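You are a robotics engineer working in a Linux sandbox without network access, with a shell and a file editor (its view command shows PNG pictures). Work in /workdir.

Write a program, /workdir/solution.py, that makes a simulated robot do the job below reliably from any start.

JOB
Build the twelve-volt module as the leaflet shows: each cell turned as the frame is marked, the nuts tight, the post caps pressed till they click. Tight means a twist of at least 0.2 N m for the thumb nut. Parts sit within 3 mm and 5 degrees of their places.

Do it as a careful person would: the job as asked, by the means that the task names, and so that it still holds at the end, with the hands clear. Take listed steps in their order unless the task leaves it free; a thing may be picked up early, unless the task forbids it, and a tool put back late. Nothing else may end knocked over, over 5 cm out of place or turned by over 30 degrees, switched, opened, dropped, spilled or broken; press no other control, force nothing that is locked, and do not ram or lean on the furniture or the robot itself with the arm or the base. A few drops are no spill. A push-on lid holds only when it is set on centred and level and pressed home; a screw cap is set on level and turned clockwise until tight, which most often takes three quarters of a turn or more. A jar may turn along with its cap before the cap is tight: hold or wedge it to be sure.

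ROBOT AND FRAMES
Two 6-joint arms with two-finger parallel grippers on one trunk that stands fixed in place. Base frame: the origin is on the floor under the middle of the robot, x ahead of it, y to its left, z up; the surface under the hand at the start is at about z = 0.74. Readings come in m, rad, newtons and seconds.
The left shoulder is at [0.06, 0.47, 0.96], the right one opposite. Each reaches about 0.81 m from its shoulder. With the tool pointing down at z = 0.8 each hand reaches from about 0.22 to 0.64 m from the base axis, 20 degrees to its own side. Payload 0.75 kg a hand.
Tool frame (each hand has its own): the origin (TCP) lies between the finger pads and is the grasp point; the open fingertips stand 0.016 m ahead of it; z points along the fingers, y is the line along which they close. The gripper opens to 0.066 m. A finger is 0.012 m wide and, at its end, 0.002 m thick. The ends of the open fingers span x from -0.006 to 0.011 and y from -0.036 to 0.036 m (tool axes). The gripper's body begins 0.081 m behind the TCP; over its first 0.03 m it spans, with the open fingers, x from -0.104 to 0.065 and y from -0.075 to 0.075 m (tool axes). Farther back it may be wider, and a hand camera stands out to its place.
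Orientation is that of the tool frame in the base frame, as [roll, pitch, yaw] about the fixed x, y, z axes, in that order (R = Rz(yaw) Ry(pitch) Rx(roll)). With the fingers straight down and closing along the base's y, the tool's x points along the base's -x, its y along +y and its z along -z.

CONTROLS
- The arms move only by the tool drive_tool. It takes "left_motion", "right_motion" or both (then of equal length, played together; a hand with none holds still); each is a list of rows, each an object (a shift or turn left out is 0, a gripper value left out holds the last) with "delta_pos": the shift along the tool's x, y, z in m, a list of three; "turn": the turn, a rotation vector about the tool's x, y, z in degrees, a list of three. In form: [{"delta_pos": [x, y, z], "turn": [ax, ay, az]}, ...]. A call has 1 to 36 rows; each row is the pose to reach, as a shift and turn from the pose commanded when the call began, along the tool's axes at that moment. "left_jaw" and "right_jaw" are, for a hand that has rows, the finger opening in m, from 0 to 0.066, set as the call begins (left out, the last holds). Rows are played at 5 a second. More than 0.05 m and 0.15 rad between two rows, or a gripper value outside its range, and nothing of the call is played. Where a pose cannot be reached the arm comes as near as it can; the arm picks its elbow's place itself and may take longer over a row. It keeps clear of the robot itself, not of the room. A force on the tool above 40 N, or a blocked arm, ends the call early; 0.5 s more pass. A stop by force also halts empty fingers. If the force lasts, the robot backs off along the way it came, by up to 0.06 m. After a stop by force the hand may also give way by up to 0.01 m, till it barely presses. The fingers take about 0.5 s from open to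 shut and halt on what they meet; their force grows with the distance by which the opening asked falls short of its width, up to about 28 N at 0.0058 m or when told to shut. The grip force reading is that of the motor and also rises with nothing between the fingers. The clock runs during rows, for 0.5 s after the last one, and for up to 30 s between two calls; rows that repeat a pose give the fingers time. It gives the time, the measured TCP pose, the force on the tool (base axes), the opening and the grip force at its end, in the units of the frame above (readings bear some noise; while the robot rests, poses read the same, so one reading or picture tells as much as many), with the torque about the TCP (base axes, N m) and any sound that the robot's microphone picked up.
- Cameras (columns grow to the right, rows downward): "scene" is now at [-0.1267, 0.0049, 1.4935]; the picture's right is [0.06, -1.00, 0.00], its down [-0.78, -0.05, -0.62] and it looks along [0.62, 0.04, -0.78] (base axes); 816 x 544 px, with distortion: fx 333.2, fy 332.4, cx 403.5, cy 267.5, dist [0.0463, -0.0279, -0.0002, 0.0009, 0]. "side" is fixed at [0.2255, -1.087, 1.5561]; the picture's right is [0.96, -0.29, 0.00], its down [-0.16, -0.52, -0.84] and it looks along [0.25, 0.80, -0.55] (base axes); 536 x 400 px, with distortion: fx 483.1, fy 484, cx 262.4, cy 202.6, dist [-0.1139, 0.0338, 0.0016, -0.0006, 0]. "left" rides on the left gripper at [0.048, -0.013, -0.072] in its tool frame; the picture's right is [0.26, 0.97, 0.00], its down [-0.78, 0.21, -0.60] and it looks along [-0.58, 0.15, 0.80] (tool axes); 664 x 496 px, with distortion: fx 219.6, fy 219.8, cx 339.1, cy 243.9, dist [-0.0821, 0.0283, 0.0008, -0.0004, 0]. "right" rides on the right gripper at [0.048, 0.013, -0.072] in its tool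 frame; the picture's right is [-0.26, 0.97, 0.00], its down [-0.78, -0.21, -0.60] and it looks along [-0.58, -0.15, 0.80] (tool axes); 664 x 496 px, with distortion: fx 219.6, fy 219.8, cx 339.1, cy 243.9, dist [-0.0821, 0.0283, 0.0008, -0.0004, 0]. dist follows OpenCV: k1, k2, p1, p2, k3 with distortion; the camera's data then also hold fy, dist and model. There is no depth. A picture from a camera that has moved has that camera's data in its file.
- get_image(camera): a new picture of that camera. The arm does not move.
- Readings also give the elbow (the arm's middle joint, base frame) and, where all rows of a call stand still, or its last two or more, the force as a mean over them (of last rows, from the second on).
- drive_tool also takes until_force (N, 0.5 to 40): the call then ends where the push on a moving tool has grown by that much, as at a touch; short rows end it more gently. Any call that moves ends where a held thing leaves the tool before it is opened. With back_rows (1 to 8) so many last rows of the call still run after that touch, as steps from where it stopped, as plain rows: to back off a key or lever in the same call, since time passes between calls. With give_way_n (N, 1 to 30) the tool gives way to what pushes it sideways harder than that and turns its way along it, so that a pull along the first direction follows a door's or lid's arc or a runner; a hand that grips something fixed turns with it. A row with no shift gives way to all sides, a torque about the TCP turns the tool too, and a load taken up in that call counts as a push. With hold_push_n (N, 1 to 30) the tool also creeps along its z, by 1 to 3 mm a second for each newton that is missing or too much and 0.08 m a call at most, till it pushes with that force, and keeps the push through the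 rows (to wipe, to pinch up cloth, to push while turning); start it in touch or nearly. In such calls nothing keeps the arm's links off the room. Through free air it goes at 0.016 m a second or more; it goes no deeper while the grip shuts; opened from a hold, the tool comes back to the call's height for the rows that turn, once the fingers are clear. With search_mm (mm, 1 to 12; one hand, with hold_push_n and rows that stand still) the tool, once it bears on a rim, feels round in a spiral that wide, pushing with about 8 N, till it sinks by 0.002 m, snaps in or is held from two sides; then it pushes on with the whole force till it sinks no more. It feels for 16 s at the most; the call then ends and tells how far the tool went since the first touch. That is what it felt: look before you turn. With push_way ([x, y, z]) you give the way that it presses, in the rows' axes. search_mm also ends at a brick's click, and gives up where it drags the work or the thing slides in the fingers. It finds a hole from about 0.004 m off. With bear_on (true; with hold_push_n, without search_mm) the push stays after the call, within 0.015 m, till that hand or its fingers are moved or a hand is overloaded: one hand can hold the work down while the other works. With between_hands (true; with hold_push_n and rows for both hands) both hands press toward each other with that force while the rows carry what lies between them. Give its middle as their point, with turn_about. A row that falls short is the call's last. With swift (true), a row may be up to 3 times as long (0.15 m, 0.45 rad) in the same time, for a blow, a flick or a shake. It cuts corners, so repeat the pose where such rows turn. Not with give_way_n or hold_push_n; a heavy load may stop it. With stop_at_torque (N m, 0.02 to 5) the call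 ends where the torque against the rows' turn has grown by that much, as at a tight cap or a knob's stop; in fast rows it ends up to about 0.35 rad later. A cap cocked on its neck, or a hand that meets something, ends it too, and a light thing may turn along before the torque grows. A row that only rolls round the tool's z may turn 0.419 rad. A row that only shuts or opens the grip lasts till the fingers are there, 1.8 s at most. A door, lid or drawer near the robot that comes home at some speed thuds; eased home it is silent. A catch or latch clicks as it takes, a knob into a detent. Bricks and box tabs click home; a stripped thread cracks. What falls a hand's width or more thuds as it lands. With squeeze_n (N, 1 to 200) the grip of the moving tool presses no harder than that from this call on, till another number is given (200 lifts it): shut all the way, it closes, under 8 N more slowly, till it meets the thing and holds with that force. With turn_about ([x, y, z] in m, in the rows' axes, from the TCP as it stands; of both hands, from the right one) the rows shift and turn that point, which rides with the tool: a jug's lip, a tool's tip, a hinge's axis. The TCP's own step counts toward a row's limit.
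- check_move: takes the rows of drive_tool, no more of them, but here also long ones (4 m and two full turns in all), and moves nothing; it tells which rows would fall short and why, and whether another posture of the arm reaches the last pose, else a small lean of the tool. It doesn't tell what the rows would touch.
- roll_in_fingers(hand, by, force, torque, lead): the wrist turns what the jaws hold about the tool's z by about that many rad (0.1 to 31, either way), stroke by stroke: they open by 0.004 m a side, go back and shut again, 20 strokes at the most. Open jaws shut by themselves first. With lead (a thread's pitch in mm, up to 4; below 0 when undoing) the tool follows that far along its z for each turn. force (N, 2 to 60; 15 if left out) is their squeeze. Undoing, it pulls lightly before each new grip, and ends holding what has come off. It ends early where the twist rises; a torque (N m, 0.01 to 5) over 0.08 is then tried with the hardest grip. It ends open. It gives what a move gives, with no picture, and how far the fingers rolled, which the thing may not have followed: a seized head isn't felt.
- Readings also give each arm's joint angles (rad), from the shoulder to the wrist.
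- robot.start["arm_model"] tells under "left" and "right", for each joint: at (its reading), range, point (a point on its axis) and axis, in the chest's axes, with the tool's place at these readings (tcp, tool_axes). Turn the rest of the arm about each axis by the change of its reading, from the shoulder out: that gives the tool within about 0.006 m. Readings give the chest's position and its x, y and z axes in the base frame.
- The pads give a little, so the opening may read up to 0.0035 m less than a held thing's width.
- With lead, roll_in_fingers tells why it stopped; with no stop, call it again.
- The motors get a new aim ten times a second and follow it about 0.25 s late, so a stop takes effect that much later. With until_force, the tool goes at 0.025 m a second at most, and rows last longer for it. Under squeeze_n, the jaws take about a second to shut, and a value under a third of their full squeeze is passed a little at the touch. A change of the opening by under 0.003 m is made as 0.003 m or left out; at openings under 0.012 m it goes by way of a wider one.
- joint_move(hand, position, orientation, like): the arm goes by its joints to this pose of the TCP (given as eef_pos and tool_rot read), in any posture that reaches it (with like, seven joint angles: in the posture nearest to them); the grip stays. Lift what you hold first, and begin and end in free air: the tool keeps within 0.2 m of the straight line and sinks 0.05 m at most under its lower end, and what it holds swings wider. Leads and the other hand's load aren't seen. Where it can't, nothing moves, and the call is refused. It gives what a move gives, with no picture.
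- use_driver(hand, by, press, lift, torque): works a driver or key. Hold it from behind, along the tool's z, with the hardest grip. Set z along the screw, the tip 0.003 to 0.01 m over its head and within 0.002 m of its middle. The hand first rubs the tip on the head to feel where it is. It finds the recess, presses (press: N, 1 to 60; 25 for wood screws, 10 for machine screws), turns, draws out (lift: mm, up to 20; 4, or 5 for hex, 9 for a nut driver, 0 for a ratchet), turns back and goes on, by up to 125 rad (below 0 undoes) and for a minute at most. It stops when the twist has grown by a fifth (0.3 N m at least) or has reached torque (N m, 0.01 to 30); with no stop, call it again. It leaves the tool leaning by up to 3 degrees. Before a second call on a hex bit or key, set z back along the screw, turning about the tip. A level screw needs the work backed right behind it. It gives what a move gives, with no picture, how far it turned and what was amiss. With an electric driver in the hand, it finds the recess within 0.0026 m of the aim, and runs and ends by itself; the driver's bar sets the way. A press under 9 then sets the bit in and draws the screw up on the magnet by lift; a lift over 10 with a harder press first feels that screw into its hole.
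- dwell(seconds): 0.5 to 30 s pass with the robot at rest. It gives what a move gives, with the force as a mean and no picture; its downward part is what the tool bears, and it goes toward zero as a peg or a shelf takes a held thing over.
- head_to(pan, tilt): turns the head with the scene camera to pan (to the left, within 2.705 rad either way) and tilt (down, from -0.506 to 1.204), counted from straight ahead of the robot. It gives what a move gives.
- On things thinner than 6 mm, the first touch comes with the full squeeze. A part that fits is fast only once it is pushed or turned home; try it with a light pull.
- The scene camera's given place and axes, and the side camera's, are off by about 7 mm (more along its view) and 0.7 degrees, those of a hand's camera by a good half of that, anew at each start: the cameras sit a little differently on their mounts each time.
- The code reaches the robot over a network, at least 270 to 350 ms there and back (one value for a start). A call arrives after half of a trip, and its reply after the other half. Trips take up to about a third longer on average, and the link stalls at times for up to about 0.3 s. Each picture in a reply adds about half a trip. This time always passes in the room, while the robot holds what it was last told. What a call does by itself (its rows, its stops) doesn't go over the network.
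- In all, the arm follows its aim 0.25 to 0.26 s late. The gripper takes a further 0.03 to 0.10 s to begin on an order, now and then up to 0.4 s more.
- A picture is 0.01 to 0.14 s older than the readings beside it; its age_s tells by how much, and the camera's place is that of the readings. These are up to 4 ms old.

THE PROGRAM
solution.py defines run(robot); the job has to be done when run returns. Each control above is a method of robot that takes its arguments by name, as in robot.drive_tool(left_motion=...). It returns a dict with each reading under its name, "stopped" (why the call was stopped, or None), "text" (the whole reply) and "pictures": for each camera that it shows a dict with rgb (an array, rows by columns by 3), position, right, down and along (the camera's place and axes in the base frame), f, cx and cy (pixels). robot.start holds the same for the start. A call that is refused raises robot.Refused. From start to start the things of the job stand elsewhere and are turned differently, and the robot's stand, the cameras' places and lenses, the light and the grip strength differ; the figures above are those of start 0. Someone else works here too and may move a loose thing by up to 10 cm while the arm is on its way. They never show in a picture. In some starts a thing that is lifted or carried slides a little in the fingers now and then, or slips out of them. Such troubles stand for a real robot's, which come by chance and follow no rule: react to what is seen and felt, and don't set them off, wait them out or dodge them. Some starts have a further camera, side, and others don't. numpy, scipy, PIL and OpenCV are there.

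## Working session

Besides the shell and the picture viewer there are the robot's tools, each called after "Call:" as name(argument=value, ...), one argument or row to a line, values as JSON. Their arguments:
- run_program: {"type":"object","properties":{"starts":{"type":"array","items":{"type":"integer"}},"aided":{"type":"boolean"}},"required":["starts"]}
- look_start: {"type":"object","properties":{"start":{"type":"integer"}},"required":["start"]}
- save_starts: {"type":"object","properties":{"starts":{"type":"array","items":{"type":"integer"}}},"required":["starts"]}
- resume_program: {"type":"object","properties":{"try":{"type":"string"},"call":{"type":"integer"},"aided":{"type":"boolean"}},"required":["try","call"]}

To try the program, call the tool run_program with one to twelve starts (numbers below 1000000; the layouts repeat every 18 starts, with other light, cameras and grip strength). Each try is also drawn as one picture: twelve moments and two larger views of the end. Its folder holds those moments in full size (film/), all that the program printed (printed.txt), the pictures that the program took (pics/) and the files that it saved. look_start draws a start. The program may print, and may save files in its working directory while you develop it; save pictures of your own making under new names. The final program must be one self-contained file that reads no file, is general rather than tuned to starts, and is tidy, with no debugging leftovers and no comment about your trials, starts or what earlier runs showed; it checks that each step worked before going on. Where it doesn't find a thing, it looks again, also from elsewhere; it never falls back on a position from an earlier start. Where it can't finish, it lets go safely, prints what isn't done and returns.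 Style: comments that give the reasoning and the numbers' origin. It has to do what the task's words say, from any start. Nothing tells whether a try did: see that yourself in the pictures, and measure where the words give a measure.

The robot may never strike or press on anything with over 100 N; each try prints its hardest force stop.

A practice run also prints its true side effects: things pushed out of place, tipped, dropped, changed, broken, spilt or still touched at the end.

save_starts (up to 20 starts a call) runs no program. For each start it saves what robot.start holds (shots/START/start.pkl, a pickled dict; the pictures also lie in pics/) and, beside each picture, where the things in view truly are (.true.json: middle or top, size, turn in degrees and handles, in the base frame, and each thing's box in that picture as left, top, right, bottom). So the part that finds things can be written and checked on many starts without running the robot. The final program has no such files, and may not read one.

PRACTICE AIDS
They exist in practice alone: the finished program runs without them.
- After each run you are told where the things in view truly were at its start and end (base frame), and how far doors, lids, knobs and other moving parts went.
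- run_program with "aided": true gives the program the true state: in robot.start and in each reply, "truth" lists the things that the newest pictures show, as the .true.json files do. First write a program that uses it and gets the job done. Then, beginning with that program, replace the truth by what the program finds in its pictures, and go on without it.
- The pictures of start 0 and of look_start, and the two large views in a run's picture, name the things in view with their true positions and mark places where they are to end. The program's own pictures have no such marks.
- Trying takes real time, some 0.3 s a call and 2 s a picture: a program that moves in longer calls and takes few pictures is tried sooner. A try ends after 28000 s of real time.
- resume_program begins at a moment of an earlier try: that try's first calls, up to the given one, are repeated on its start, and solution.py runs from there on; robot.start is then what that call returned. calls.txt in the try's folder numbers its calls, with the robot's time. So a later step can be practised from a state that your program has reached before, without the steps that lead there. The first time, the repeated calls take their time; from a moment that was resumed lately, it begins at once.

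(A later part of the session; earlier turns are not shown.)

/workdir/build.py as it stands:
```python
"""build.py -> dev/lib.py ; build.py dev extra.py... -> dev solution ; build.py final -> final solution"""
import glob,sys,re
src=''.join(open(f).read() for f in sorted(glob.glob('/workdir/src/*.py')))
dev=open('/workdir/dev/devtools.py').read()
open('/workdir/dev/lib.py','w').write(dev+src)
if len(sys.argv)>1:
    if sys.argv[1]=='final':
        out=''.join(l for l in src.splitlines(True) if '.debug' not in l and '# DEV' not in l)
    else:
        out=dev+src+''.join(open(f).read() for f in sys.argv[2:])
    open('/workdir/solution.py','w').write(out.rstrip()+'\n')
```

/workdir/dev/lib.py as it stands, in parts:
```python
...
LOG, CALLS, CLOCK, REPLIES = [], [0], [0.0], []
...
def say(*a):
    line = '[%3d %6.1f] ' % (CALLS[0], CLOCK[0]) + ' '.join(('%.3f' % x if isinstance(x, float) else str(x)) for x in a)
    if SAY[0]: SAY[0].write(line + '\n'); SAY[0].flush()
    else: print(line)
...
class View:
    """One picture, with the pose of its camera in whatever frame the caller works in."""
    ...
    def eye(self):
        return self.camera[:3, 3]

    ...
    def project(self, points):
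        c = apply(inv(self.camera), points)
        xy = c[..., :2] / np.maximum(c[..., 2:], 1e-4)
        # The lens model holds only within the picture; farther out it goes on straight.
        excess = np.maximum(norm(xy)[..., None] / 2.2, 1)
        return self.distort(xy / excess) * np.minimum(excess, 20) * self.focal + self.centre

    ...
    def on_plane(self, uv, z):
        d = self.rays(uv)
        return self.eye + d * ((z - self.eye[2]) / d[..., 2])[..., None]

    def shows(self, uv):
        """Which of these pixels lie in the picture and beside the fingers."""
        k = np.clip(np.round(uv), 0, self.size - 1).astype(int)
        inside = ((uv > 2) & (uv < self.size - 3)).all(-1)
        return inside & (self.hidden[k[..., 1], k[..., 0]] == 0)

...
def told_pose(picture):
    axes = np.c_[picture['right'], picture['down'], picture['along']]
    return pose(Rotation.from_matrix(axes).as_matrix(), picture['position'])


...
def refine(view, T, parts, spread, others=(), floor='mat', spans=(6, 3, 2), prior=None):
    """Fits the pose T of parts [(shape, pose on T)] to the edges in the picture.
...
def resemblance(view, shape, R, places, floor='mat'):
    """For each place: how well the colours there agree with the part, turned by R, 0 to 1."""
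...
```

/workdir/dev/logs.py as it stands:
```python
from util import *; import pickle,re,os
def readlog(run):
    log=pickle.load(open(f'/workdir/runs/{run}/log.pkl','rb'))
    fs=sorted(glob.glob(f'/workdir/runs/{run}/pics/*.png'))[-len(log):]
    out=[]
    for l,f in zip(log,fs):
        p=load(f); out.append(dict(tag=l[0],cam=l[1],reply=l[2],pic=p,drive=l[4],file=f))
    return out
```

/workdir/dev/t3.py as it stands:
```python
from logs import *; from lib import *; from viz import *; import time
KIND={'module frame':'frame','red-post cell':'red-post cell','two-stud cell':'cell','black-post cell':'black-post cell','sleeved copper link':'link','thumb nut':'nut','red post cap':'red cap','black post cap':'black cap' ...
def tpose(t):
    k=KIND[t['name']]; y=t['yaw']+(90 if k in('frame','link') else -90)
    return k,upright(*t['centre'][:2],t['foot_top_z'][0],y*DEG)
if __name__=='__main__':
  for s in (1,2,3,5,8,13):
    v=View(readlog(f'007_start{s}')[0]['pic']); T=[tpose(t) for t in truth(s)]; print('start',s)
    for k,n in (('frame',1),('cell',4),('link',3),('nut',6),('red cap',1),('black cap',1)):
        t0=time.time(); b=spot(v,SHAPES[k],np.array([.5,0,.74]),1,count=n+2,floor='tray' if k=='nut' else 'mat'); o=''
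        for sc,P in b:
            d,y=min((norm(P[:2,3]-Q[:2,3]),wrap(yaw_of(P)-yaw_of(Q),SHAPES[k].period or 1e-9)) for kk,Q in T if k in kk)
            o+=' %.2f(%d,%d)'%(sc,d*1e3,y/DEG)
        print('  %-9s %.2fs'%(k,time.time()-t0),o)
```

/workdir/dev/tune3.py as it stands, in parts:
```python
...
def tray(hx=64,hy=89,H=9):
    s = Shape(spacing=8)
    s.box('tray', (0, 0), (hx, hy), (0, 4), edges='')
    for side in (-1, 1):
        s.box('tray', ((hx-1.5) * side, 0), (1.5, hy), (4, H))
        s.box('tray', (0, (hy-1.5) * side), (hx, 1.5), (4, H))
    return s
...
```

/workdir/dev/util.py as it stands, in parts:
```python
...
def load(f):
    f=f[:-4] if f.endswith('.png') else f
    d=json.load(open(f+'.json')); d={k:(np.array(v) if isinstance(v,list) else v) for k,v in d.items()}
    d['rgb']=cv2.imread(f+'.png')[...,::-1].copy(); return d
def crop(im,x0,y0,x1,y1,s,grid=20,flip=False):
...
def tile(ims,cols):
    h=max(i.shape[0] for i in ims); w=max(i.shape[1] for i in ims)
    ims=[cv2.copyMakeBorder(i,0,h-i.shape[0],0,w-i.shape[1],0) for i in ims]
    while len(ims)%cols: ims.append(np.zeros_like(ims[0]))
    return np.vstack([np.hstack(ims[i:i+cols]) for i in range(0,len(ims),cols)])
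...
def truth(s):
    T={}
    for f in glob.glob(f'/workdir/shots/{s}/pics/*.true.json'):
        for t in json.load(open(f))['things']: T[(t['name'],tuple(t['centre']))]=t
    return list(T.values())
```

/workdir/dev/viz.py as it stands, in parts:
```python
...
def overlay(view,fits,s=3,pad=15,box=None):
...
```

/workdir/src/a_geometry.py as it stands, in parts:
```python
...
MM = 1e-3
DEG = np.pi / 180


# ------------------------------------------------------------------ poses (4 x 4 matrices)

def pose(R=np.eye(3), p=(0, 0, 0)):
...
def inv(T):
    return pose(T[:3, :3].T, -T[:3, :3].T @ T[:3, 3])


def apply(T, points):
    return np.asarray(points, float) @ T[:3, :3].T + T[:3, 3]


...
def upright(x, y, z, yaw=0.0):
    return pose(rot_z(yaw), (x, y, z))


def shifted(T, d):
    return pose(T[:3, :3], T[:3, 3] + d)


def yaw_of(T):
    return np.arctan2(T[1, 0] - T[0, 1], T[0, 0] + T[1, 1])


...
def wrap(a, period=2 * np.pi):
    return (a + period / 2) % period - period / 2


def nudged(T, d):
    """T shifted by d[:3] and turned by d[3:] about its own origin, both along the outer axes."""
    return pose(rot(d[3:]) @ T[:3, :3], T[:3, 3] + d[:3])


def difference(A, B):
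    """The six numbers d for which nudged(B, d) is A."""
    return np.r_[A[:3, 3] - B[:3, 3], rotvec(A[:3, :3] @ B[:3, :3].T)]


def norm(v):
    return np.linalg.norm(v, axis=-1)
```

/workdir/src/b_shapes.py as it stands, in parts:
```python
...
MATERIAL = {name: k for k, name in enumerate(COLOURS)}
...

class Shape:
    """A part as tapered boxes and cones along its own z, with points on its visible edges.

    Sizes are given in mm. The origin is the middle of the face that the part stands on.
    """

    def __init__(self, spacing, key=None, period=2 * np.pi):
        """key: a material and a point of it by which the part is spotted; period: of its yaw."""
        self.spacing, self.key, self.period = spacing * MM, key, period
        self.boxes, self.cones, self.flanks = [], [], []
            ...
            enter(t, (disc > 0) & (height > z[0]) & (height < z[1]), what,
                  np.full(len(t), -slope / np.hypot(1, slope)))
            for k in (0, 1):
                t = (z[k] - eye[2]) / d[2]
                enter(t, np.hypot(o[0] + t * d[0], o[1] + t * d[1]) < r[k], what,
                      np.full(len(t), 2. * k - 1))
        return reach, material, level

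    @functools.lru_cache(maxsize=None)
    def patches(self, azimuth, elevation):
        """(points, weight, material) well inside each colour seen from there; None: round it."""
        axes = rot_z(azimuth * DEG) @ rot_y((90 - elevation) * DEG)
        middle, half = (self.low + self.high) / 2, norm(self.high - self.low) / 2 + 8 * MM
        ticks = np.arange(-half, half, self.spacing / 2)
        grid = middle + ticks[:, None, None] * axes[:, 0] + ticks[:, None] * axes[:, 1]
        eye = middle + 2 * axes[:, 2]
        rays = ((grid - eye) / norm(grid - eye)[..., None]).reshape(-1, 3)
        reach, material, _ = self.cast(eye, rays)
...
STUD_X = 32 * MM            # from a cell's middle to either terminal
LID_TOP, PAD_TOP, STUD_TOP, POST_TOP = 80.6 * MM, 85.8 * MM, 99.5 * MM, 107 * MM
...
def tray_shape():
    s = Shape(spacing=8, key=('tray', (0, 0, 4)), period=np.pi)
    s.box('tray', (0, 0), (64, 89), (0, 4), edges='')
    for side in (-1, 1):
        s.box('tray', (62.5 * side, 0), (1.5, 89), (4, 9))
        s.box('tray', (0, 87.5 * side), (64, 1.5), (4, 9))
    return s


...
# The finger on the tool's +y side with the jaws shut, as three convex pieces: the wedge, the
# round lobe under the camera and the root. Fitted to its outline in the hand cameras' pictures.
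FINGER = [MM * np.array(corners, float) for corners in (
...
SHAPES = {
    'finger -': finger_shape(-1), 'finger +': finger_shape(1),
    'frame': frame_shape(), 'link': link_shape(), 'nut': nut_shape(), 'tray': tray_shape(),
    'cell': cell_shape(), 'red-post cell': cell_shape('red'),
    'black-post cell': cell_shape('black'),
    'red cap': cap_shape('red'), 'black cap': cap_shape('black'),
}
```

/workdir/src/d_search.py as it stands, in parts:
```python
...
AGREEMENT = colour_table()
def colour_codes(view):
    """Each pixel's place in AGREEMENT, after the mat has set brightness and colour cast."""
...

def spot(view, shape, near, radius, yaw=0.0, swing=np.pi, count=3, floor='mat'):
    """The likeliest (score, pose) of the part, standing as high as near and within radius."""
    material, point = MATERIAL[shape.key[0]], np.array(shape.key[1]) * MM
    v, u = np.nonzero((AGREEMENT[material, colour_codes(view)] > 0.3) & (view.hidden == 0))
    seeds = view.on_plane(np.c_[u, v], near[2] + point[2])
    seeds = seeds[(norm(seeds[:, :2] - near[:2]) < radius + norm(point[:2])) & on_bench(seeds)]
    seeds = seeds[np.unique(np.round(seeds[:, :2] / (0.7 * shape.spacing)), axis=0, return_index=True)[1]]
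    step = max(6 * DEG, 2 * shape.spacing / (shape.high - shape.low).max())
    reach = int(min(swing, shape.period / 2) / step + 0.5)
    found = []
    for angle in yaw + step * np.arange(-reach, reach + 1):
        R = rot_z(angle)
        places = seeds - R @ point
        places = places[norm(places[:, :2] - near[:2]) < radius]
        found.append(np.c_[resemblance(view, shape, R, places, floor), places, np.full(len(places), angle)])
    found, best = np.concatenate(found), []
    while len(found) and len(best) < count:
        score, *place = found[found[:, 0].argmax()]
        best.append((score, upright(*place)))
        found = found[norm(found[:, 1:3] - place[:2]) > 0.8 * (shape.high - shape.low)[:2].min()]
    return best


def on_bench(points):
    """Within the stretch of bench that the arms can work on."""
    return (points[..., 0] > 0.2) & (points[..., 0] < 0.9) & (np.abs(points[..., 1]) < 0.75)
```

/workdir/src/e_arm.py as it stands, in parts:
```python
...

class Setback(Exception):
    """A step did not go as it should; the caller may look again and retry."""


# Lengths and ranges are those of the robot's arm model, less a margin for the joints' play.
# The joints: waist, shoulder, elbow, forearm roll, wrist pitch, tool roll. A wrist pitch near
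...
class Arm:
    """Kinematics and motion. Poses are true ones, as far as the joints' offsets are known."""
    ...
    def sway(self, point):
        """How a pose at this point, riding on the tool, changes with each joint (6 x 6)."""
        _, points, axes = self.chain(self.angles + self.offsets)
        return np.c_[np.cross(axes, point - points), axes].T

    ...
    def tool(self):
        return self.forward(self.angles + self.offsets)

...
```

```bash
cd /workdir && python3 - <<'E'
p='src/b_shapes.py'; s=open(p).read()
s=s.replace("(64, 89), (0, 4)","(63.5, 85.5), (0, 4)").replace("(62.5 * side, 0), (1.5, 89), (4, 9)","(62 * side, 0), (1.5, 85.5), (4, 10)").replace("(0, 87.5 * side), (64, 1.5), (4, 9)","(0, 84 * side), (63.5, 1.5), (4, 10)")
s=s.replace("""    @functools.lru_cache(maxsize=None)
    def patches""","""    @functools.cached_property
    def cage(self):
        \"\"\"Points 8 mm apart on the edges of the box round the part.\"\"\"
        return edge_points(np.array(list(itertools.product(*zip(self.low, self.high)))), 8 * MM)

    @functools.lru_cache(maxsize=None)
    def patches""")
s=s.replace("""class Shape:
""","""def edge_points(corners, spacing):
    \"\"\"Points along the edges and the faces' diagonals of the convex body with these corners.\"\"\"
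    pairs = {pair for face in ConvexHull(corners).simplices for pair in itertools.combinations(sorted(face), 2)}
    return np.concatenate([np.linspace(corners[a], corners[b], int(norm(corners[a] - corners[b]) / spacing) + 2)
                           for a, b in sorted(pairs)])


class Shape:
""")
open(p,'w').write(s)
p='src/d_search.py'; s=open(p).read()
s=s.replace("""def spot(view, shape, near, radius, yaw=0.0, swing=np.pi, count=3, floor='mat'):
    \"\"\"The likeliest (score, pose) of the part, standing as high as near and within radius.\"\"\"""","""def spot(view, shape, near, radius, yaw=0.0, swing=np.pi, count=3, floor='mat', area=None):
    \"\"\"The likeliest (score, pose) of the part, standing as high as near and within radius.\"\"\"""")
s=s.replace("""    seeds = seeds[(norm(seeds[:, :2] - near[:2]) < radius + norm(point[:2])) & on_bench(seeds)]
""","""    seeds = seeds[norm(seeds[:, :2] - near[:2]) < radius + norm(point[:2])]
    if area is not None:
        seeds = seeds[depth_in(area, seeds) > 0]
""")
a=s.index("def on_bench")
s=s[:a]+'''def mat_area(view):
    """The bench's mat as a convex polygon: rows of outward normal and offset."""
    green = np.uint8(AGREEMENT[MATERIAL['mat'], colour_codes(view)] > 0.3)
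    labels, _ = ndimage.label(cv2.morphologyEx(green, cv2.MORPH_OPEN, np.ones((3, 3), np.uint8)))
    v, u = np.nonzero(labels)
    points = view.on_plane(np.c_[u, v], TABLE)[:, :2]
    # The neighbours' benches have mats too: ours fills the view in front of the robot.
    ahead = norm(points - (0.5, 0)) < 0.3
    if ahead.sum() < 500:
        raise Setback('the bench is not in view')
    ours = labels[v, u] == np.bincount(labels[v, u][ahead]).argmax()
    return ConvexHull(points[ours & (norm(points) < 1.2)]).equations


def depth_in(area, points):
    return -(points[..., :2] @ area[:, :2].T + area[:, 2]).max(-1)


'''
open(p,'w').write(s)
p='src/e_arm.py'; s=open(p).read()
blk='''class Setback(Exception):
    """A step did not go as it should; the caller may look again and retry."""


'''
s=s.replace(blk,''); open(p,'w').write(s)
p='src/a_geometry.py'; s=open(p).read()
s=s.replace("DEG = np.pi / 180\n\n\n","DEG = np.pi / 180\nTABLE = 0.74                # height of the bench, as the task gives it\n\n\n"+blk); open(p,'w').write(s)
E
cat > src/f_bench.py <<'E'
# ------------------------------------------------------------------ what stands where

CELLS = ('cell', 'red-post cell', 'black-post cell')
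KIT = {'red-post cell': 1, 'black-post cell': 1, 'cell': 2, 'link': 3, 'nut': 6,
       'red cap': 1, 'black cap': 1}
TRAY_FLOOR = 4 * MM


class Thing:
    def __init__(self, kind, T):
        self.kind, self.T = kind, T
        self.local = None       # its pose in the hand that holds it, or on the frame

    @property
    def shape(self):
        return SHAPES[self.kind]

    @property
    def place(self):
        return self.T[:3, 3]

    @property
    def floor(self):
        return 'tray' if self.kind == 'nut' and self.place[2] > TABLE + TRAY_FLOOR / 2 else 'mat'

    def gap(self, points, enough):
        return self.shape.gap(apply(inv(self.T), points), enough)


def brass_at(view, T, x):
    """The share of brass where a post would stand at this end of the cell."""
    heights = np.linspace(PAD_TOP + 2 * MM, POST_TOP - 4 * MM, 6)
    axis = apply(T, [(x, 0, z) for z in heights])
    towards = view.eye - axis
    towards -= np.outer(towards @ T[:3, 2], T[:3, 2])
    towards /= norm(towards)[:, None]
    across = np.cross(T[:3, 2], towards)
    uv = view.project(np.concatenate([axis + 7 * MM * (np.cos(a) * towards + np.sin(a) * across)
                                      for a in (-0.5, 0, 0.5)]))
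    u, v = np.int32(np.round(uv[view.shows(uv)])).T
    return AGREEMENT[MATERIAL['brass'], colour_codes(view)[v, u]].sum() / max(len(u), 6)


class Bench:
    """The things on the bench and the two arms, and the looking that keeps both up to date."""

    def __init__(self, robot):
        self.robot = robot
        self.left, self.right = self.arms = Arm(robot, 'left'), Arm(robot, 'right')
        self.frame = self.tray = self.area = self.landmark = None
        self.loose, self.fitted = [], []
        self.scene_shift = np.zeros(3)
        # Covariance of both arms' joint offsets and of the frame's x, y and yaw. The offsets
        # are those that put the fingers some millimetres and 2 to 6 degrees off, as is told.
        self.belief = np.diag(np.r_[np.tile([.02, .008, .008, .04, .025, .04], 2), 0, 0, 0] ** 2)

    def things(self, *but):
        return [thing for thing in [self.frame, self.tray] + self.fitted + self.loose
                if thing and thing not in but]

    def bodies(self, *but):
        return [(thing.shape, thing.T) for thing in self.things(*but)]

    def set_frame(self, T):
        self.frame.T = T
        for thing in self.fitted:
            thing.T = T @ thing.local

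    def module(self):
        return [(self.frame.shape, np.eye(4))] + [(thing.shape, thing.local) for thing in self.fitted]

    # ---- from the head

    def survey(self):
        """Finds the frame, the tray and all loose parts in a picture from the head."""
        picture = self.robot.get_image(camera='scene')['pictures']['scene']
        view = View(picture, shifted(told_pose(picture), self.scene_shift))
        LOG.append(dict(what='scene', camera=view.camera, call=CALLS[0]))  # DEV
        self.area = mat_area(view)
        taken = []

        def best(kind, count, near=np.array([0.5, 0, TABLE]), radius=0.7, floor='mat', least=0.12):
            found = []
            for colour, T in spot(view, SHAPES[kind], near, radius, count=2 * count + 2,
                                  floor=floor, area=self.area):
                fit = refine(view, T, [(SHAPES[kind], np.eye(4))], [.004, .004, 1e-4, 1e-3, 1e-3, .1],
                             floor=floor, spans=(3, 2))
                found.append((colour * (fit.support + 0.2), Thing(kind, fit.T)))
            kept = []
            for score, thing in sorted(found, key=lambda pair: -pair[0]):
                core = apply(thing.T, 0.7 * thing.shape.cage + 0.15 * (thing.shape.low + thing.shape.high))
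                free = all(other.gap(core, MM) > 0 for other in taken)
                say('   seen', kind, score, thing.place * 1e3, free)  # DEV
                if score > least and len(kept) < count and free:
                    kept.append(thing)
                    taken.append(thing)
            return kept

        frames = best('frame', 1)
        if frames:
            self.frame = self.frame or frames[0]
            self.set_frame(frames[0].T)
        taken += self.fitted
        self.tray = (best('tray', 1) or [None])[0]
        used = [thing.kind for thing in self.fitted + [arm.held for arm in self.arms if arm.held]]
        due = {kind: count - used.count(kind) for kind, count in KIT.items()}
        self.loose = best('cell', sum(due[kind] for kind in CELLS))
        plain = list(self.loose)
        for kind, x in (('red-post cell', STUD_X), ('black-post cell', -STUD_X)):
            say('   brass', kind, np.array([brass_at(view, cell.T, x) for cell in plain]))  # DEV
            if due[kind] and plain:
                cell = max(plain, key=lambda cell: brass_at(view, cell.T, x))
                cell.kind = kind
                plain.remove(cell)
        for kind in ('link', 'red cap', 'black cap'):
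            self.loose += best(kind, due[kind]) if due[kind] else []
        nuts = []
        if self.tray and due['nut']:
            nuts = best('nut', due['nut'], self.tray.place + [0, 0, TRAY_FLOOR], 0.09, 'tray')
        if len(nuts) < due['nut']:
            nuts += best('nut', due['nut'] - len(nuts))
        self.loose += nuts

    # ---- from the hands

    def joints_of(self, arm):
        first = 6 * self.arms.index(arm)
        return slice(first, first + 6)

    def doubt(self, arm, T, across, turn):
        """Covariance of where a thing that stands at about T appears to this hand's camera."""
        J, joints = arm.sway(T[:3, 3]), self.joints_of(arm)
        own = np.array([across, across, 1.5 * MM, 0.5 * DEG, 0.5 * DEG, turn])
        return J @ self.belief[joints, joints] @ J.T + np.diag(own ** 2)

    def learn_offsets(self, arm, fit):
        """Kalman step: the frame stands level on the bench, and still unless it was moved."""
        H = np.zeros((6, 15))
        H[:, self.joints_of(arm)] = -arm.sway(fit.T[:3, 3])
        H[[0, 1, 5], [12, 13, 14]] = 1
        # What constant offsets leave unexplained: the joints give a little under load.
        noise = fit.covariance + np.diag(np.repeat([1.2 * MM, 0.3 * DEG], 3) ** 2)
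        for _ in range(2):
            if self.landmark is None:
                self.landmark = upright(*fit.T[:2, 3], TABLE, yaw_of(fit.T))
                self.belief[12:], self.belief[:, 12:] = 0, 0
                self.belief[12:, 12:] = np.diag([0.1, 0.1, 0.5]) ** 2
            miss = difference(fit.T, self.landmark)
            weight = np.linalg.inv(H @ self.belief @ H.T + noise)
            say('   learn', arm.name, miss * [1e3, 1e3, 1e3, 57, 57, 57], miss @ weight @ miss)  # DEV
            if miss @ weight @ miss < 30:
                break
            self.landmark = None
        else:
            return fit.T
        gain = self.belief @ H.T @ weight
        step, before = gain @ miss, arm.tool
        self.belief -= gain @ H @ self.belief
        for each in self.arms:
            each.offsets = each.offsets + step[self.joints_of(each)]
        self.landmark = nudged(self.landmark, np.r_[step[12:14], 0, 0, 0, step[14]])
        return arm.tool @ inv(before) @ fit.T

    def search(self, arm, view, thing, parts, others, enough):
        """The best fit of the thing: where it was last, then ever farther from there."""
        level = upright(*thing.place[:2], TABLE + TRAY_FLOOR * (thing.floor == 'tray'), yaw_of(thing.T))
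        best = refine(view, thing.T, parts, self.doubt(arm, level, 5 * MM, 3 * DEG), others,
                      thing.floor, spans=(8, 4, 2), prior=level)
        say('   direct', thing.kind, best.support, best.count, difference(best.T, thing.T) * [1e3, 1e3, 1e3, 57, 57, 57])  # DEV
        # Whoever else works here may have moved it by 10 cm.
        for radius, swing in ((0.03, 15 * DEG), (0.14, np.pi)):
            if best.support > enough:
                break
            for colour, T in spot(view, thing.shape, level[:3, 3], radius, yaw_of(level), swing, 3, thing.floor):
                fit = refine(view, T, parts, self.doubt(arm, T, 6 * MM, 5 * DEG), others,
                             thing.floor, spans=(12, 7, 4, 2))
                say('   spot', radius, colour, fit.support, fit.count, difference(fit.T, thing.T) * [1e3, 1e3, 1e3, 57, 57, 57])  # DEV
                if colour > 0.1 and fit.count >= 20 and fit.support > best.support:
                    best = fit
                if best.support > enough:
                    break
        LOG.append(dict(what='fit', kind=thing.kind, T=best.T, support=best.support, count=best.count, call=CALLS[0]))  # DEV
        if best.support < 0.75 * enough or best.count < 20:
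            raise Setback(f'the {thing.kind} is not to be seen')
        return best

    def find(self, arm, view, thing):
        """Updates a loose thing's pose from a hand's picture; returns how far it changed."""
        before = thing.place
        thing.T = self.search(arm, view, thing, [(thing.shape, np.eye(4))], self.bodies(thing), 0.7).T
        return norm(thing.place - before)

    def find_frame(self, arm, view):
        """Updates the frame's pose from a hand's picture; returns how far it changed."""
        others = self.bodies(self.frame, *self.fitted)
        if arm.held:
            others.append((arm.held.shape, arm.tool @ arm.held.local))
        before = self.frame.place
        fit = self.search(arm, view, self.frame, self.module(), others, 0.7)
        self.set_frame(self.learn_offsets(arm, fit) if fit.support > 0.7 and not arm.held else fit.T)
        view.camera = arm.tool @ arm.mount
        return norm(self.frame.place - before)

    def find_held(self, arm, view, spread=(2.5 * MM, 0.5 * MM, 1.5 * MM, DEG, 4 * DEG, DEG)):
        """Updates how the held thing sits in the hand. The pads fix its y, roll and yaw."""
        thing, axes = arm.held, np.kron(np.eye(2), arm.tool[:3, :3])
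        doubt = axes @ np.diag(np.square(spread)) @ axes.T
        fit = refine(view, arm.tool @ thing.local, [(thing.shape, np.eye(4))], doubt,
                     self.bodies(), spans=(12, 6, 3, 2))
        say('   held', thing.kind, fit.support, fit.count, difference(inv(arm.tool) @ fit.T, thing.local) * [1e3, 1e3, 1e3, 57, 57, 57])  # DEV
        LOG.append(dict(what='fit', kind=thing.kind, held=True, T=fit.T, support=fit.support, count=fit.count, call=CALLS[0]))  # DEV
        if fit.support < 0.45:
            raise Setback(f'the {thing.kind} does not sit in the hand as it should')
        thing.local = inv(arm.tool) @ fit.T


E
python3 build.py; cd dev; cat > t5.py <<'E'
from t3 import *; import lib
class R:
    def __init__(s,st,pic): s.start=st; s.pic=pic
    def get_image(s,camera): return {'pictures':{'scene':s.pic}}
import sys
for s in (1,2,3,5,8,13):
    st=pickle.load(open(f'../shots/{s}/start.pkl','rb')); b=Bench(R(st,readlog(f'007_start{s}')[0]['pic'])); T=[tpose(t) for t in truth(s)]
    out=[]; lib.say=lambda *a: out.append(a)
    t0=time.time(); b.survey(); print('start',s,'%.1fs'%(time.time()-t0))
    o=''
    for t in b.things(b.tray):
        d,y,k=min((norm(t.place[:2]-Q[:2,3]),wrap(yaw_of(t.T)-yaw_of(Q),t.shape.period or 1e-9),kk) for kk,Q in T)
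        o+=' %s%s(%d,%d)'%(t.kind[:5],'' if k==t.kind else '!!',d*1e3,y/DEG)
    print(o, 'tray',b.tray and b.tray.place)
    sc={}
    for a in out:
        if 'seen' in a[0]: sc.setdefault(a[1],[]).append('%.2f%s'%(a[2],'' if a[4] else 'x'))
        else: print(*a)
    print({k:' '.join(v) for k,v in sc.items()})
E
python3 t5.py
```

```text
start 1 5.7s
 frame(5,0) black!!(6,0) red-p!!(6,0) cell(7,0) cell!!(8,-11) link(6,0) link(11,0) link(9,0) red c(3,0) black(3,0) nut(6,0) nut(5,0) nut(4,0) nut(4,0) nut(6,0) nut(4,0) tray [ 0.52 -0.23  0.74]
   brass red-post cell [0.05 0.06 0.05 0.02]
   brass black-post cell [0.03 0.02 0.03]
{'frame': '0.89 0.18 0.14 0.14', 'tray': '0.91 0.28 0.17 0.14', 'cell': '0.68 0.68 0.57 0.27 0.19x 0.13x 0.13x 0.12x 0.10x 0.07x', 'link': '0.87 0.74 0.66 0.30x 0.26x 0.24x 0.22x 0.21x', 'red cap': '0.88 0.28x 0.21 0.15', 'black cap': '0.66 0.22 0.20 0.18', 'nut': '0.96 0.91 0.83 0.81 0.72 0.66 0.16x 0.14x 0.11x 0.10x 0.09x 0.09x 0.08x 0.08x'}
start 2 4.9s
 frame(11,0) cell(14,0) cell(16,0) black(18,-6) red-p(13,1) link(11,0) link(11,0) link(11,1) red c(11,0) black(11,0) nut(10,0) nut(10,0) nut(10,0) nut(10,0) nut(11,0) nut(11,0) tray [ 0.56 -0.33  0.74]
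   brass red-post cell [0.03 0.03 0.05 0.08]
   brass black-post cell [0.02 0.02 0.62]
{'frame': '0.91 0.17 0.16 0.14', 'tray': '0.94 0.37 0.31x 0.14', 'cell': '0.75 0.47 0.29 0.19 0.13x 0.12x 0.12x 0.09x 0.07 0.07', 'link': '0.86 0.77 0.70 0.27x 0.27x 0.24x 0.23x 0.21x', 'red cap': '0.89 0.24x 0.16x 0.13', 'black cap': '0.66 0.18 0.17 0.15', 'nut': '0.78 0.77 0.75 0.73 0.69 0.63 0.16x 0.14x 0.14x 0.14x 0.10x 0.10x 0.09x 0.06x'}
start 3 4.5s
 frame(12,0) cell(14,0) cell(17,0) red-p(15,-1) black(20,10) link(16,-1) link(12,-1) link(13,0) red c(11,0) black(12,0) nut(9,0) nut(9,0) nut(11,0) nut(9,0) nut(11,0) nut(10,0) tray [ 0.51 -0.21  0.74]
   brass red-post cell [0.07 0.06 0.75 0.02]
   brass black-post cell [0.03 0.02 0.34]
{'frame': '0.91 0.17 0.16 0.14x', 'tray': '0.91 0.26x 0.23 0.22', 'cell': '0.73 0.60 0.42 0.26x 0.19 0.12x 0.12x 0.12x 0.11x 0.09x', 'link': '0.68 0.66 0.62 0.49x 0.26x 0.22x 0.21x 0.20x', 'red cap': '0.88 0.36x 0.16x 0.15x', 'black cap': '0.55 0.23 0.20 0.12', 'nut': '0.60 0.57 0.56 0.55 0.54 0.54 0.10x 0.08x 0.06x 0.06x 0.04x 0.04x 0.04x 0.03x'}
start 5 4.9s
 frame(6,0) black(8,0) cell(6,0) red-p(6,0) cell(8,0) link(7,0) link(7,0) link(6,0) red c(7,0) black(6,0) nut(6,0) nut(6,0) nut(6,0) nut(7,0) nut(6,0) nut(6,0) tray [ 0.53 -0.1   0.74]
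   brass red-post cell [0.05 0.04 0.49 0.06]
   brass black-post cell [0.41 0.04 0.03]
{'frame': '0.81 0.22 0.15 0.14', 'tray': '0.89 0.34 0.21 0.16', 'cell': '0.65 0.55 0.53 0.49 0.15x 0.12x 0.11x 0.08x 0.07x 0.07x', 'link': '0.94 0.75 0.69 0.30x 0.23x 0.23x 0.21x 0.20x', 'red cap': '0.81 0.25x 0.21 0.18', 'black cap': '0.76 0.21 0.20 0.15', 'nut': '0.69 0.69 0.68 0.64 0.62 0.58 0.15x 0.10x 0.10x 0.09x 0.08x 0.08x 0.06x 0.05x'}
start 8 4.3s
 frame(9,0) cell(12,0) red-p(11,0) black(12,0) cell(8,10) link(12,-1) link(13,0) link(13,0) red c(9,0) black(10,0) nut(12,0) nut(12,0) nut(11,0) nut(11,0) nut(11,0) nut(11,0) tray [ 0.46 -0.36  0.74]
   brass red-post cell [0.05 0.37 0.06 0.02]
   brass black-post cell [0.02 0.59 0.02]
{'frame': '0.93 0.22 0.15 0.14', 'tray': '0.95 0.57x 0.25 0.17', 'cell': '0.74 0.70 0.63 0.27 0.12x 0.08x 0.08x 0.07 0.07x 0.06', 'link': '0.73 0.71 0.60 0.50x 0.28x 0.25x 0.23x 0.18x', 'red cap': '0.83 0.19 0.16 0.12', 'black cap': '0.70 0.20 0.17 0.13', 'nut': '0.84 0.80 0.66 0.65 0.64 0.60 0.15x 0.14x 0.13x 0.11x 0.10x 0.10x 0.09x 0.07x'}
start 13 4.5s
 frame(13,-1) cell(18,0) red-p(16,0) cell(22,14) black(20,5) link(11,0) link(10,0) link(10,-2) red c(13,0) black(15,0) nut(11,0) nut(12,0) nut(12,0) nut(12,0) nut(12,0) nut(11,0) tray [ 0.51 -0.14  0.74]
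   brass red-post cell [0.08 0.63 0.02 0.05]
   brass black-post cell [0.03 0.03 0.37]
{'frame': '0.79 0.18 0.16 0.15x', 'tray': '0.88 0.24 0.20 0.12', 'cell': '0.60 0.44 0.24 0.22 0.16x 0.15x 0.13x 0.11x 0.08x 0.08x', 'link': '0.71 0.67 0.63 0.52x 0.49x 0.32x 0.24x 0.19x', 'red cap': '0.78 0.20x 0.16 0.13x', 'black cap': '0.74 0.22 0.18 0.18', 'nut': '0.67 0.62 0.61 0.58 0.57 0.54 0.11x 0.11x 0.10x 0.09x 0.08x 0.07x 0.07x 0.05x'}
```

```bash
cd /workdir/dev && python3 - <<'E'
from t3 import *
ims=[]
for s in (1,2,3,5,8,13):
    v=View(readlog(f'007_start{s}')[0]['pic']); P=np.array([v.project(T[:3,3]+[0,0,.05]) for k,T in map(tpose,truth(s)) if 'cell' in k])
    c=((P.min(0)+P.max(0))/2).astype(int); ims.append(crop(v.rgb,c[0]-62,c[1]-50,c[0]+62,c[1]+50,3.6,0))
cv2.imwrite('../pics/m.png',tile(ims,3))
E
```

```text
(no output)
```

View /workdir/pics/m.png

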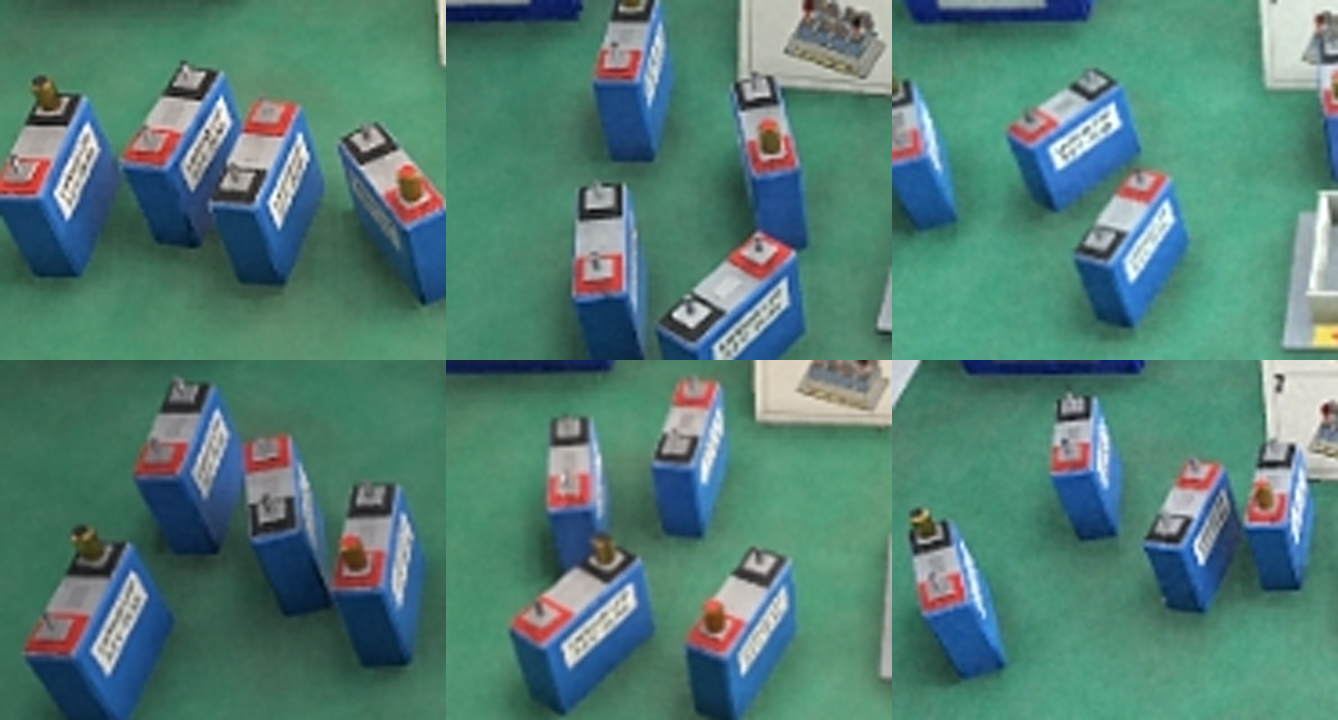

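```bash
cd /workdir && python3 - <<'E'
p='src/f_bench.py'; s=open(p).read()
a=s.index("        taken = []\n"); b=s.index("    # ---- from the hands")
s=s[:a]+'''        used = [thing.kind for thing in self.fitted + [arm.held for arm in self.arms if arm.held]]
        due = {kind: count - used.count(kind) for kind, count in {**KIT, 'frame': 1, 'tray': 1}.items()}
        found = []

        def gather(kinds, near=np.array([0.5, 0, TABLE]), radius=0.7, floor='mat'):
            wanted, rated = sum(due[kind] for kind in kinds), []
            if wanted:
                for _, T in spot(view, SHAPES[kinds[0]], near, radius, count=2 * wanted + 2,
                                 floor=floor, area=self.area):
                    rated += [rate(view, kind, T, floor) for kind in kinds]
            for score, thing in sorted(rated, key=lambda pair: -pair[0]):
                core = apply(thing.T, 0.7 * thing.shape.cage + 0.15 * (thing.shape.low + thing.shape.high))
                free = all(other.gap(core, MM) > 0 for other in found + self.fitted)
                say('   seen', thing.kind, score, thing.place * 1e3, free)  # DEV
                if score > 0.25 and due[thing.kind] and (free or thing.kind == 'frame'):
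                    due[thing.kind] -= 1
                    found.append(thing)

        gather(['frame'])
        if found:
            self.frame = self.frame or found[0]
            self.set_frame(found[0].T)
        gather(['tray'])
        self.tray = None if due['tray'] else found[-1]
        for kinds in (CELLS, ['link'], ['red cap'], ['black cap']):
            gather(kinds)
        if self.tray:
            gather(['nut'], self.tray.place + [0, 0, TRAY_FLOOR], 0.09, 'tray')
        gather(['nut'])
        self.loose = [thing for thing in found if thing.kind in KIT]

'''+s[b:]
a=s.index("def brass_at"); b=s.index("class Bench")
s=s[:a]+'''def rate(view, kind, T, floor):
    """A part of this kind fitted near T in the head's picture, and a score for it, up to 1.2."""
    shape, rated = SHAPES[kind], []
    # The colours leave a cell's yaw uncertain by more than the edges can pull in.
    for turn in (0, -9 * DEG, 9 * DEG) if kind in CELLS else (0,):
        fit = refine(view, T @ upright(0, 0, 0, turn), [(shape, np.eye(4))],
                     [4 * MM, 4 * MM, 0.1 * MM, 1e-3, 1e-3, 0.1], floor=floor, spans=(3, 2))
        colour = resemblance(view, shape, fit.T[:3, :3], fit.T[None, :3, 3], floor)[0]
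        rated.append((colour * (fit.support + 0.2), Thing(kind, fit.T)))
        if colour < 0.15 or fit.support > 0.7:
            break
    return max(rated, key=lambda pair: pair[0])


'''+s[b:]
open(p,'w').write(s)
E
python3 build.py; cd dev; sed -i "s/print({k:' '.join(v) for k,v in sc.items()})/print({k:' '.join(v[:7]) for k,v in sc.items() if 'cell' in k})/" t5.py; python3 t5.py
```

```text
start 1 6.2s
 frame(5,0) cell(6,0) cell!!(6,0) red-p(5,0) black!!(7,0) link(6,0) link(11,0) link(9,0) red c(3,0) black(3,0) nut(6,0) nut(5,0) nut(4,0) nut(6,0) nut(4,0) nut(4,0) tray [ 0.52 -0.23  0.74]
{'cell': '0.66 0.66 0.57 0.51x 0.17x 0.15x 0.10x', 'black-post cell': '0.63x 0.46x 0.36x 0.35 0.16x 0.09x 0.09x', 'red-post cell': '0.62 0.49x 0.47x 0.40 0.17x 0.10x 0.08x'}
start 2 4.7s
 frame(11,0) black(19,0) cell(14,0) cell(16,0) link(11,0) link(11,0) link(11,1) red c(11,0) black(11,0) nut(10,0) nut(10,0) nut(10,0) nut(10,0) nut(11,0) nut(11,0) tray [ 0.56 -0.33  0.74]
{'black-post cell': '0.74 0.51x 0.36x 0.14 0.08 0.07x 0.07x', 'cell': '0.70 0.67x 0.57 0.20 0.15x 0.12x 0.08x', 'red-post cell': '0.51x 0.50x 0.37x 0.16 0.10x 0.07x 0.05'}
start 3 4.5s
 frame(12,0) cell(14,0) cell(17,0) black(17,0) red-p(16,-1) link(16,-1) link(12,-1) link(13,0) red c(11,0) black(12,0) nut(9,0) nut(11,0) nut(9,0) nut(9,0) nut(10,0) nut(11,0) tray [ 0.51 -0.21  0.74]
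{'cell': '0.71 0.66 0.51x 0.47x 0.19x 0.16x 0.15x', 'red-post cell': '0.61x 0.56 0.56x 0.39x 0.26x 0.12x 0.11x', 'black-post cell': '0.58 0.53x 0.46x 0.31x 0.14x 0.11x 0.11x'}
start 5 5.6s
 frame(6,0) cell(8,0) cell!!(8,0) red-p(6,0) black!!(6,0) link(7,0) link(7,0) link(6,0) red c(7,0) black(6,0) nut(7,0) nut(6,0) nut(6,0) nut(6,0) nut(6,0) nut(6,0) tray [ 0.53 -0.1   0.74]
{'cell': '0.65 0.64 0.62x 0.55 0.15x 0.14x 0.11x', 'red-post cell': '0.62 0.51x 0.45x 0.41 0.12x 0.10x 0.10x', 'black-post cell': '0.61x 0.43x 0.41x 0.33 0.12x 0.10x 0.09x'}
start 8 4.6s
 frame(9,0) cell(12,0) black(12,0) red-p(11,0) cell(13,0) link(12,-1) link(13,0) link(13,0) red c(9,0) black(10,0) nut(12,0) nut(12,0) nut(11,0) nut(11,0) nut(11,0) nut(11,0) tray [ 0.46 -0.36  0.74]
{'cell': '0.74 0.71x 0.59x 0.47 0.12x 0.08x 0.08x', 'black-post cell': '0.72 0.50x 0.47x 0.28x 0.08x 0.08x 0.05', 'red-post cell': '0.71 0.57x 0.56x 0.33x 0.08x 0.07 0.06x'}
start 13 4.8s
 frame(13,-1) cell(21,0) black(21,0) cell!!(16,0) red-p!!(18,0) link(11,0) link(10,0) link(10,-2) red c(13,0) black(15,0) nut(12,0) nut(12,0) nut(11,0) nut(12,0) nut(12,0) nut(11,0) tray [ 0.51 -0.14  0.74]
{'cell': '0.64 0.60 0.59x 0.58 0.25x 0.15x 0.14x', 'black-post cell': '0.63 0.41x 0.40x 0.37x 0.21x 0.11x 0.11x', 'red-post cell': '0.59x 0.48x 0.46 0.45x 0.18x 0.16x 0.13x'}
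```

```bash
cd /workdir/dev && python3 - <<'E'
from t3 import *
ims=[]
for s in (2,13,3):
    v=View(readlog(f'007_start{s}')[0]['pic']); TT=[tpose(t) for t in truth(s)]
    b=spot(v,SHAPES['cell'],np.array([.5,0,.74]),.7,count=10,area=mat_area(v)); F=[]
    for sc,T in b[:6]:
        d,y,k,Q=min((norm(T[:2,3]-Q[:2,3]),wrap(yaw_of(T)-yaw_of(Q)),kk,Q) for kk,Q in TT)
        f=refine(v,T,[(SHAPES['cell'],np.eye(4))],[.004,.004,1e-4,1e-3,1e-3,.1],spans=(3,2)); F.append(f)
        print(s,k,'%.2f'%sc,(T[:2,3]-Q[:2,3])*1e3,round(y/DEG),'->',(f.T[:2,3]-Q[:2,3])*1e3,round(wrap(yaw_of(f.T)-yaw_of(Q))/DEG),round(f.support,2))
        if d<.03:
            for p,w,m in SHAPES['cell'].patches(*[np.round(a/DEG/q)*q for a,q in zip((lambda x,y,z:(np.arctan2(y,x),np.arctan2(z,np.hypot(x,y))))(*((v.eye-f.T[:3,3])@f.T[:3,:3])),(20,15))]):
                uv=np.round(v.project(apply(f.T,p))).astype(int); print('    ',m is not None and list(COLOURS)[m],len(p),'%.2f'%AGREEMENT[0 if m is None else m,colour_codes(v)[uv[:,1],uv[:,0]]].mean(),end='')
            print()
    ims.append(overlay(v,F[:4],440))
cv2.imwrite('../pics/m.png',tile(ims,3))
E
```

```text
2 cell 0.64 [ -7.53 -10.81] 0 -> [ -8.47 -11.84] 0 0.98
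     blue 34 0.61     lid 19 0.72     red 13 0.84     black 13 0.51     pad 16 0.52     label 22 0.47     False 25 0.60
2 black-post cell 0.45 [-14.2   -5.26] -10 -> [-15.44  -9.4 ] -7 0.43
     blue 31 0.57     lid 19 0.84     red 13 0.38     black 12 0.61     pad 15 0.47     steel 10 0.07     label 17 0.45     False 25 0.65
2 cell 0.43 [ -8.82 -17.47] 5 -> [-10.05 -12.67] 1 0.89
     blue 27 0.25     lid 18 0.88     red 13 0.75     black 13 0.77     pad 14 0.67     steel 10 0.73     False 26 0.41
2 red-post cell 0.39 [ 6.63 -8.22] 5 -> [11.   -7.03] 2 0.29
     blue 27 0.59     lid 18 0.69     red 13 0.13     black 13 0.21     pad 14 0.50     steel 10 0.33     False 26 0.36
2 red-post cell 0.27 [-27.99 -21.84] -7 -> [-34.64 -19.37] -6 0.28
2 cell 0.27 [ 25.96 -30.32] -174 -> [ 22.11 -33.66] -180 0.26
13 cell 0.52 [17.72  9.46] 2 -> [17.03  7.27] -1 0.95
     blue 34 0.47     lid 19 0.73     red 13 0.72     black 13 0.41     pad 16 0.56     label 22 0.38     False 25 0.48
13 cell 0.46 [22.02  1.61] 11 -> [22.83 -0.15] 15 0.33
     blue 27 0.39     lid 18 0.59     red 13 0.05     black 13 0.55     pad 14 0.51     steel 10 0.46     False 26 0.50
13 red-post cell 0.43 [14.42 13.3 ] -9 -> [15.16  7.6 ] -1 0.83
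     blue 31 0.47     lid 19 0.62     red 13 0.73     black 12 0.77     pad 15 0.57     steel 10 0.39     label 17 0.72     False 25 0.55
13 black-post cell 0.41 [20.7   4.26] 10 -> [19.57  6.39] 5 0.33
     blue 27 0.79     lid 18 0.80     red 13 0.31     black 13 0.72     pad 14 0.51     steel 10 0.16     False 26 0.32
13 cell 0.27 [-4.03 11.97] -7 -> [-2.87  4.01] -1 0.28
     blue 31 0.49     lid 19 0.31     red 13 0.05     black 12 0.12     pad 15 0.54     steel 10 0.23     label 17 0.45     False 25 0.67
13 cell 0.27 [  7.72 -30.95] -82 -> [  7.54 -28.59] -81 0.35
3 cell 0.62 [17.3  -1.45] 0 -> [14.05 -1.46] 0 0.98
     blue 34 0.56     lid 19 0.76     red 13 0.68     black 13 0.54     pad 16 0.53     label 22 0.52     False 25 0.68
3 cell 0.51 [15.09 -3.43] 7 -> [17.04 -1.74] 0 0.96
     blue 35 0.68     lid 19 0.78     red 13 0.42     black 13 0.51     pad 15 0.63     steel 9 0.47     label 25 0.37     False 26 0.66
3 red-post cell 0.43 [ 18.49 -15.77] -3 -> [15.38 -4.23] -2 0.78
     blue 27 0.74     lid 18 0.36     red 13 0.55     black 13 0.44     pad 14 0.39     steel 10 0.36     False 26 0.44
3 red-post cell 0.40 [ 8.23 12.16] 9 -> [11.98  7.67] 17 0.46
     blue 31 0.48     lid 18 0.56     red 13 0.39     black 12 0.21     pad 15 0.48     steel 10 0.35     label 17 0.00     False 25 0.50
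3 black-post cell 0.37 [  7.27 -11.52] 14 -> [19.14 -6.98] 11 0.3
     blue 27 0.64     lid 18 0.59     red 13 0.09     black 13 0.35     pad 14 0.44     steel 10 0.05     False 26 0.45
3 cell 0.27 [55.88 -8.98] -174 -> [ 52.02 -13.09] -178 0.24
```

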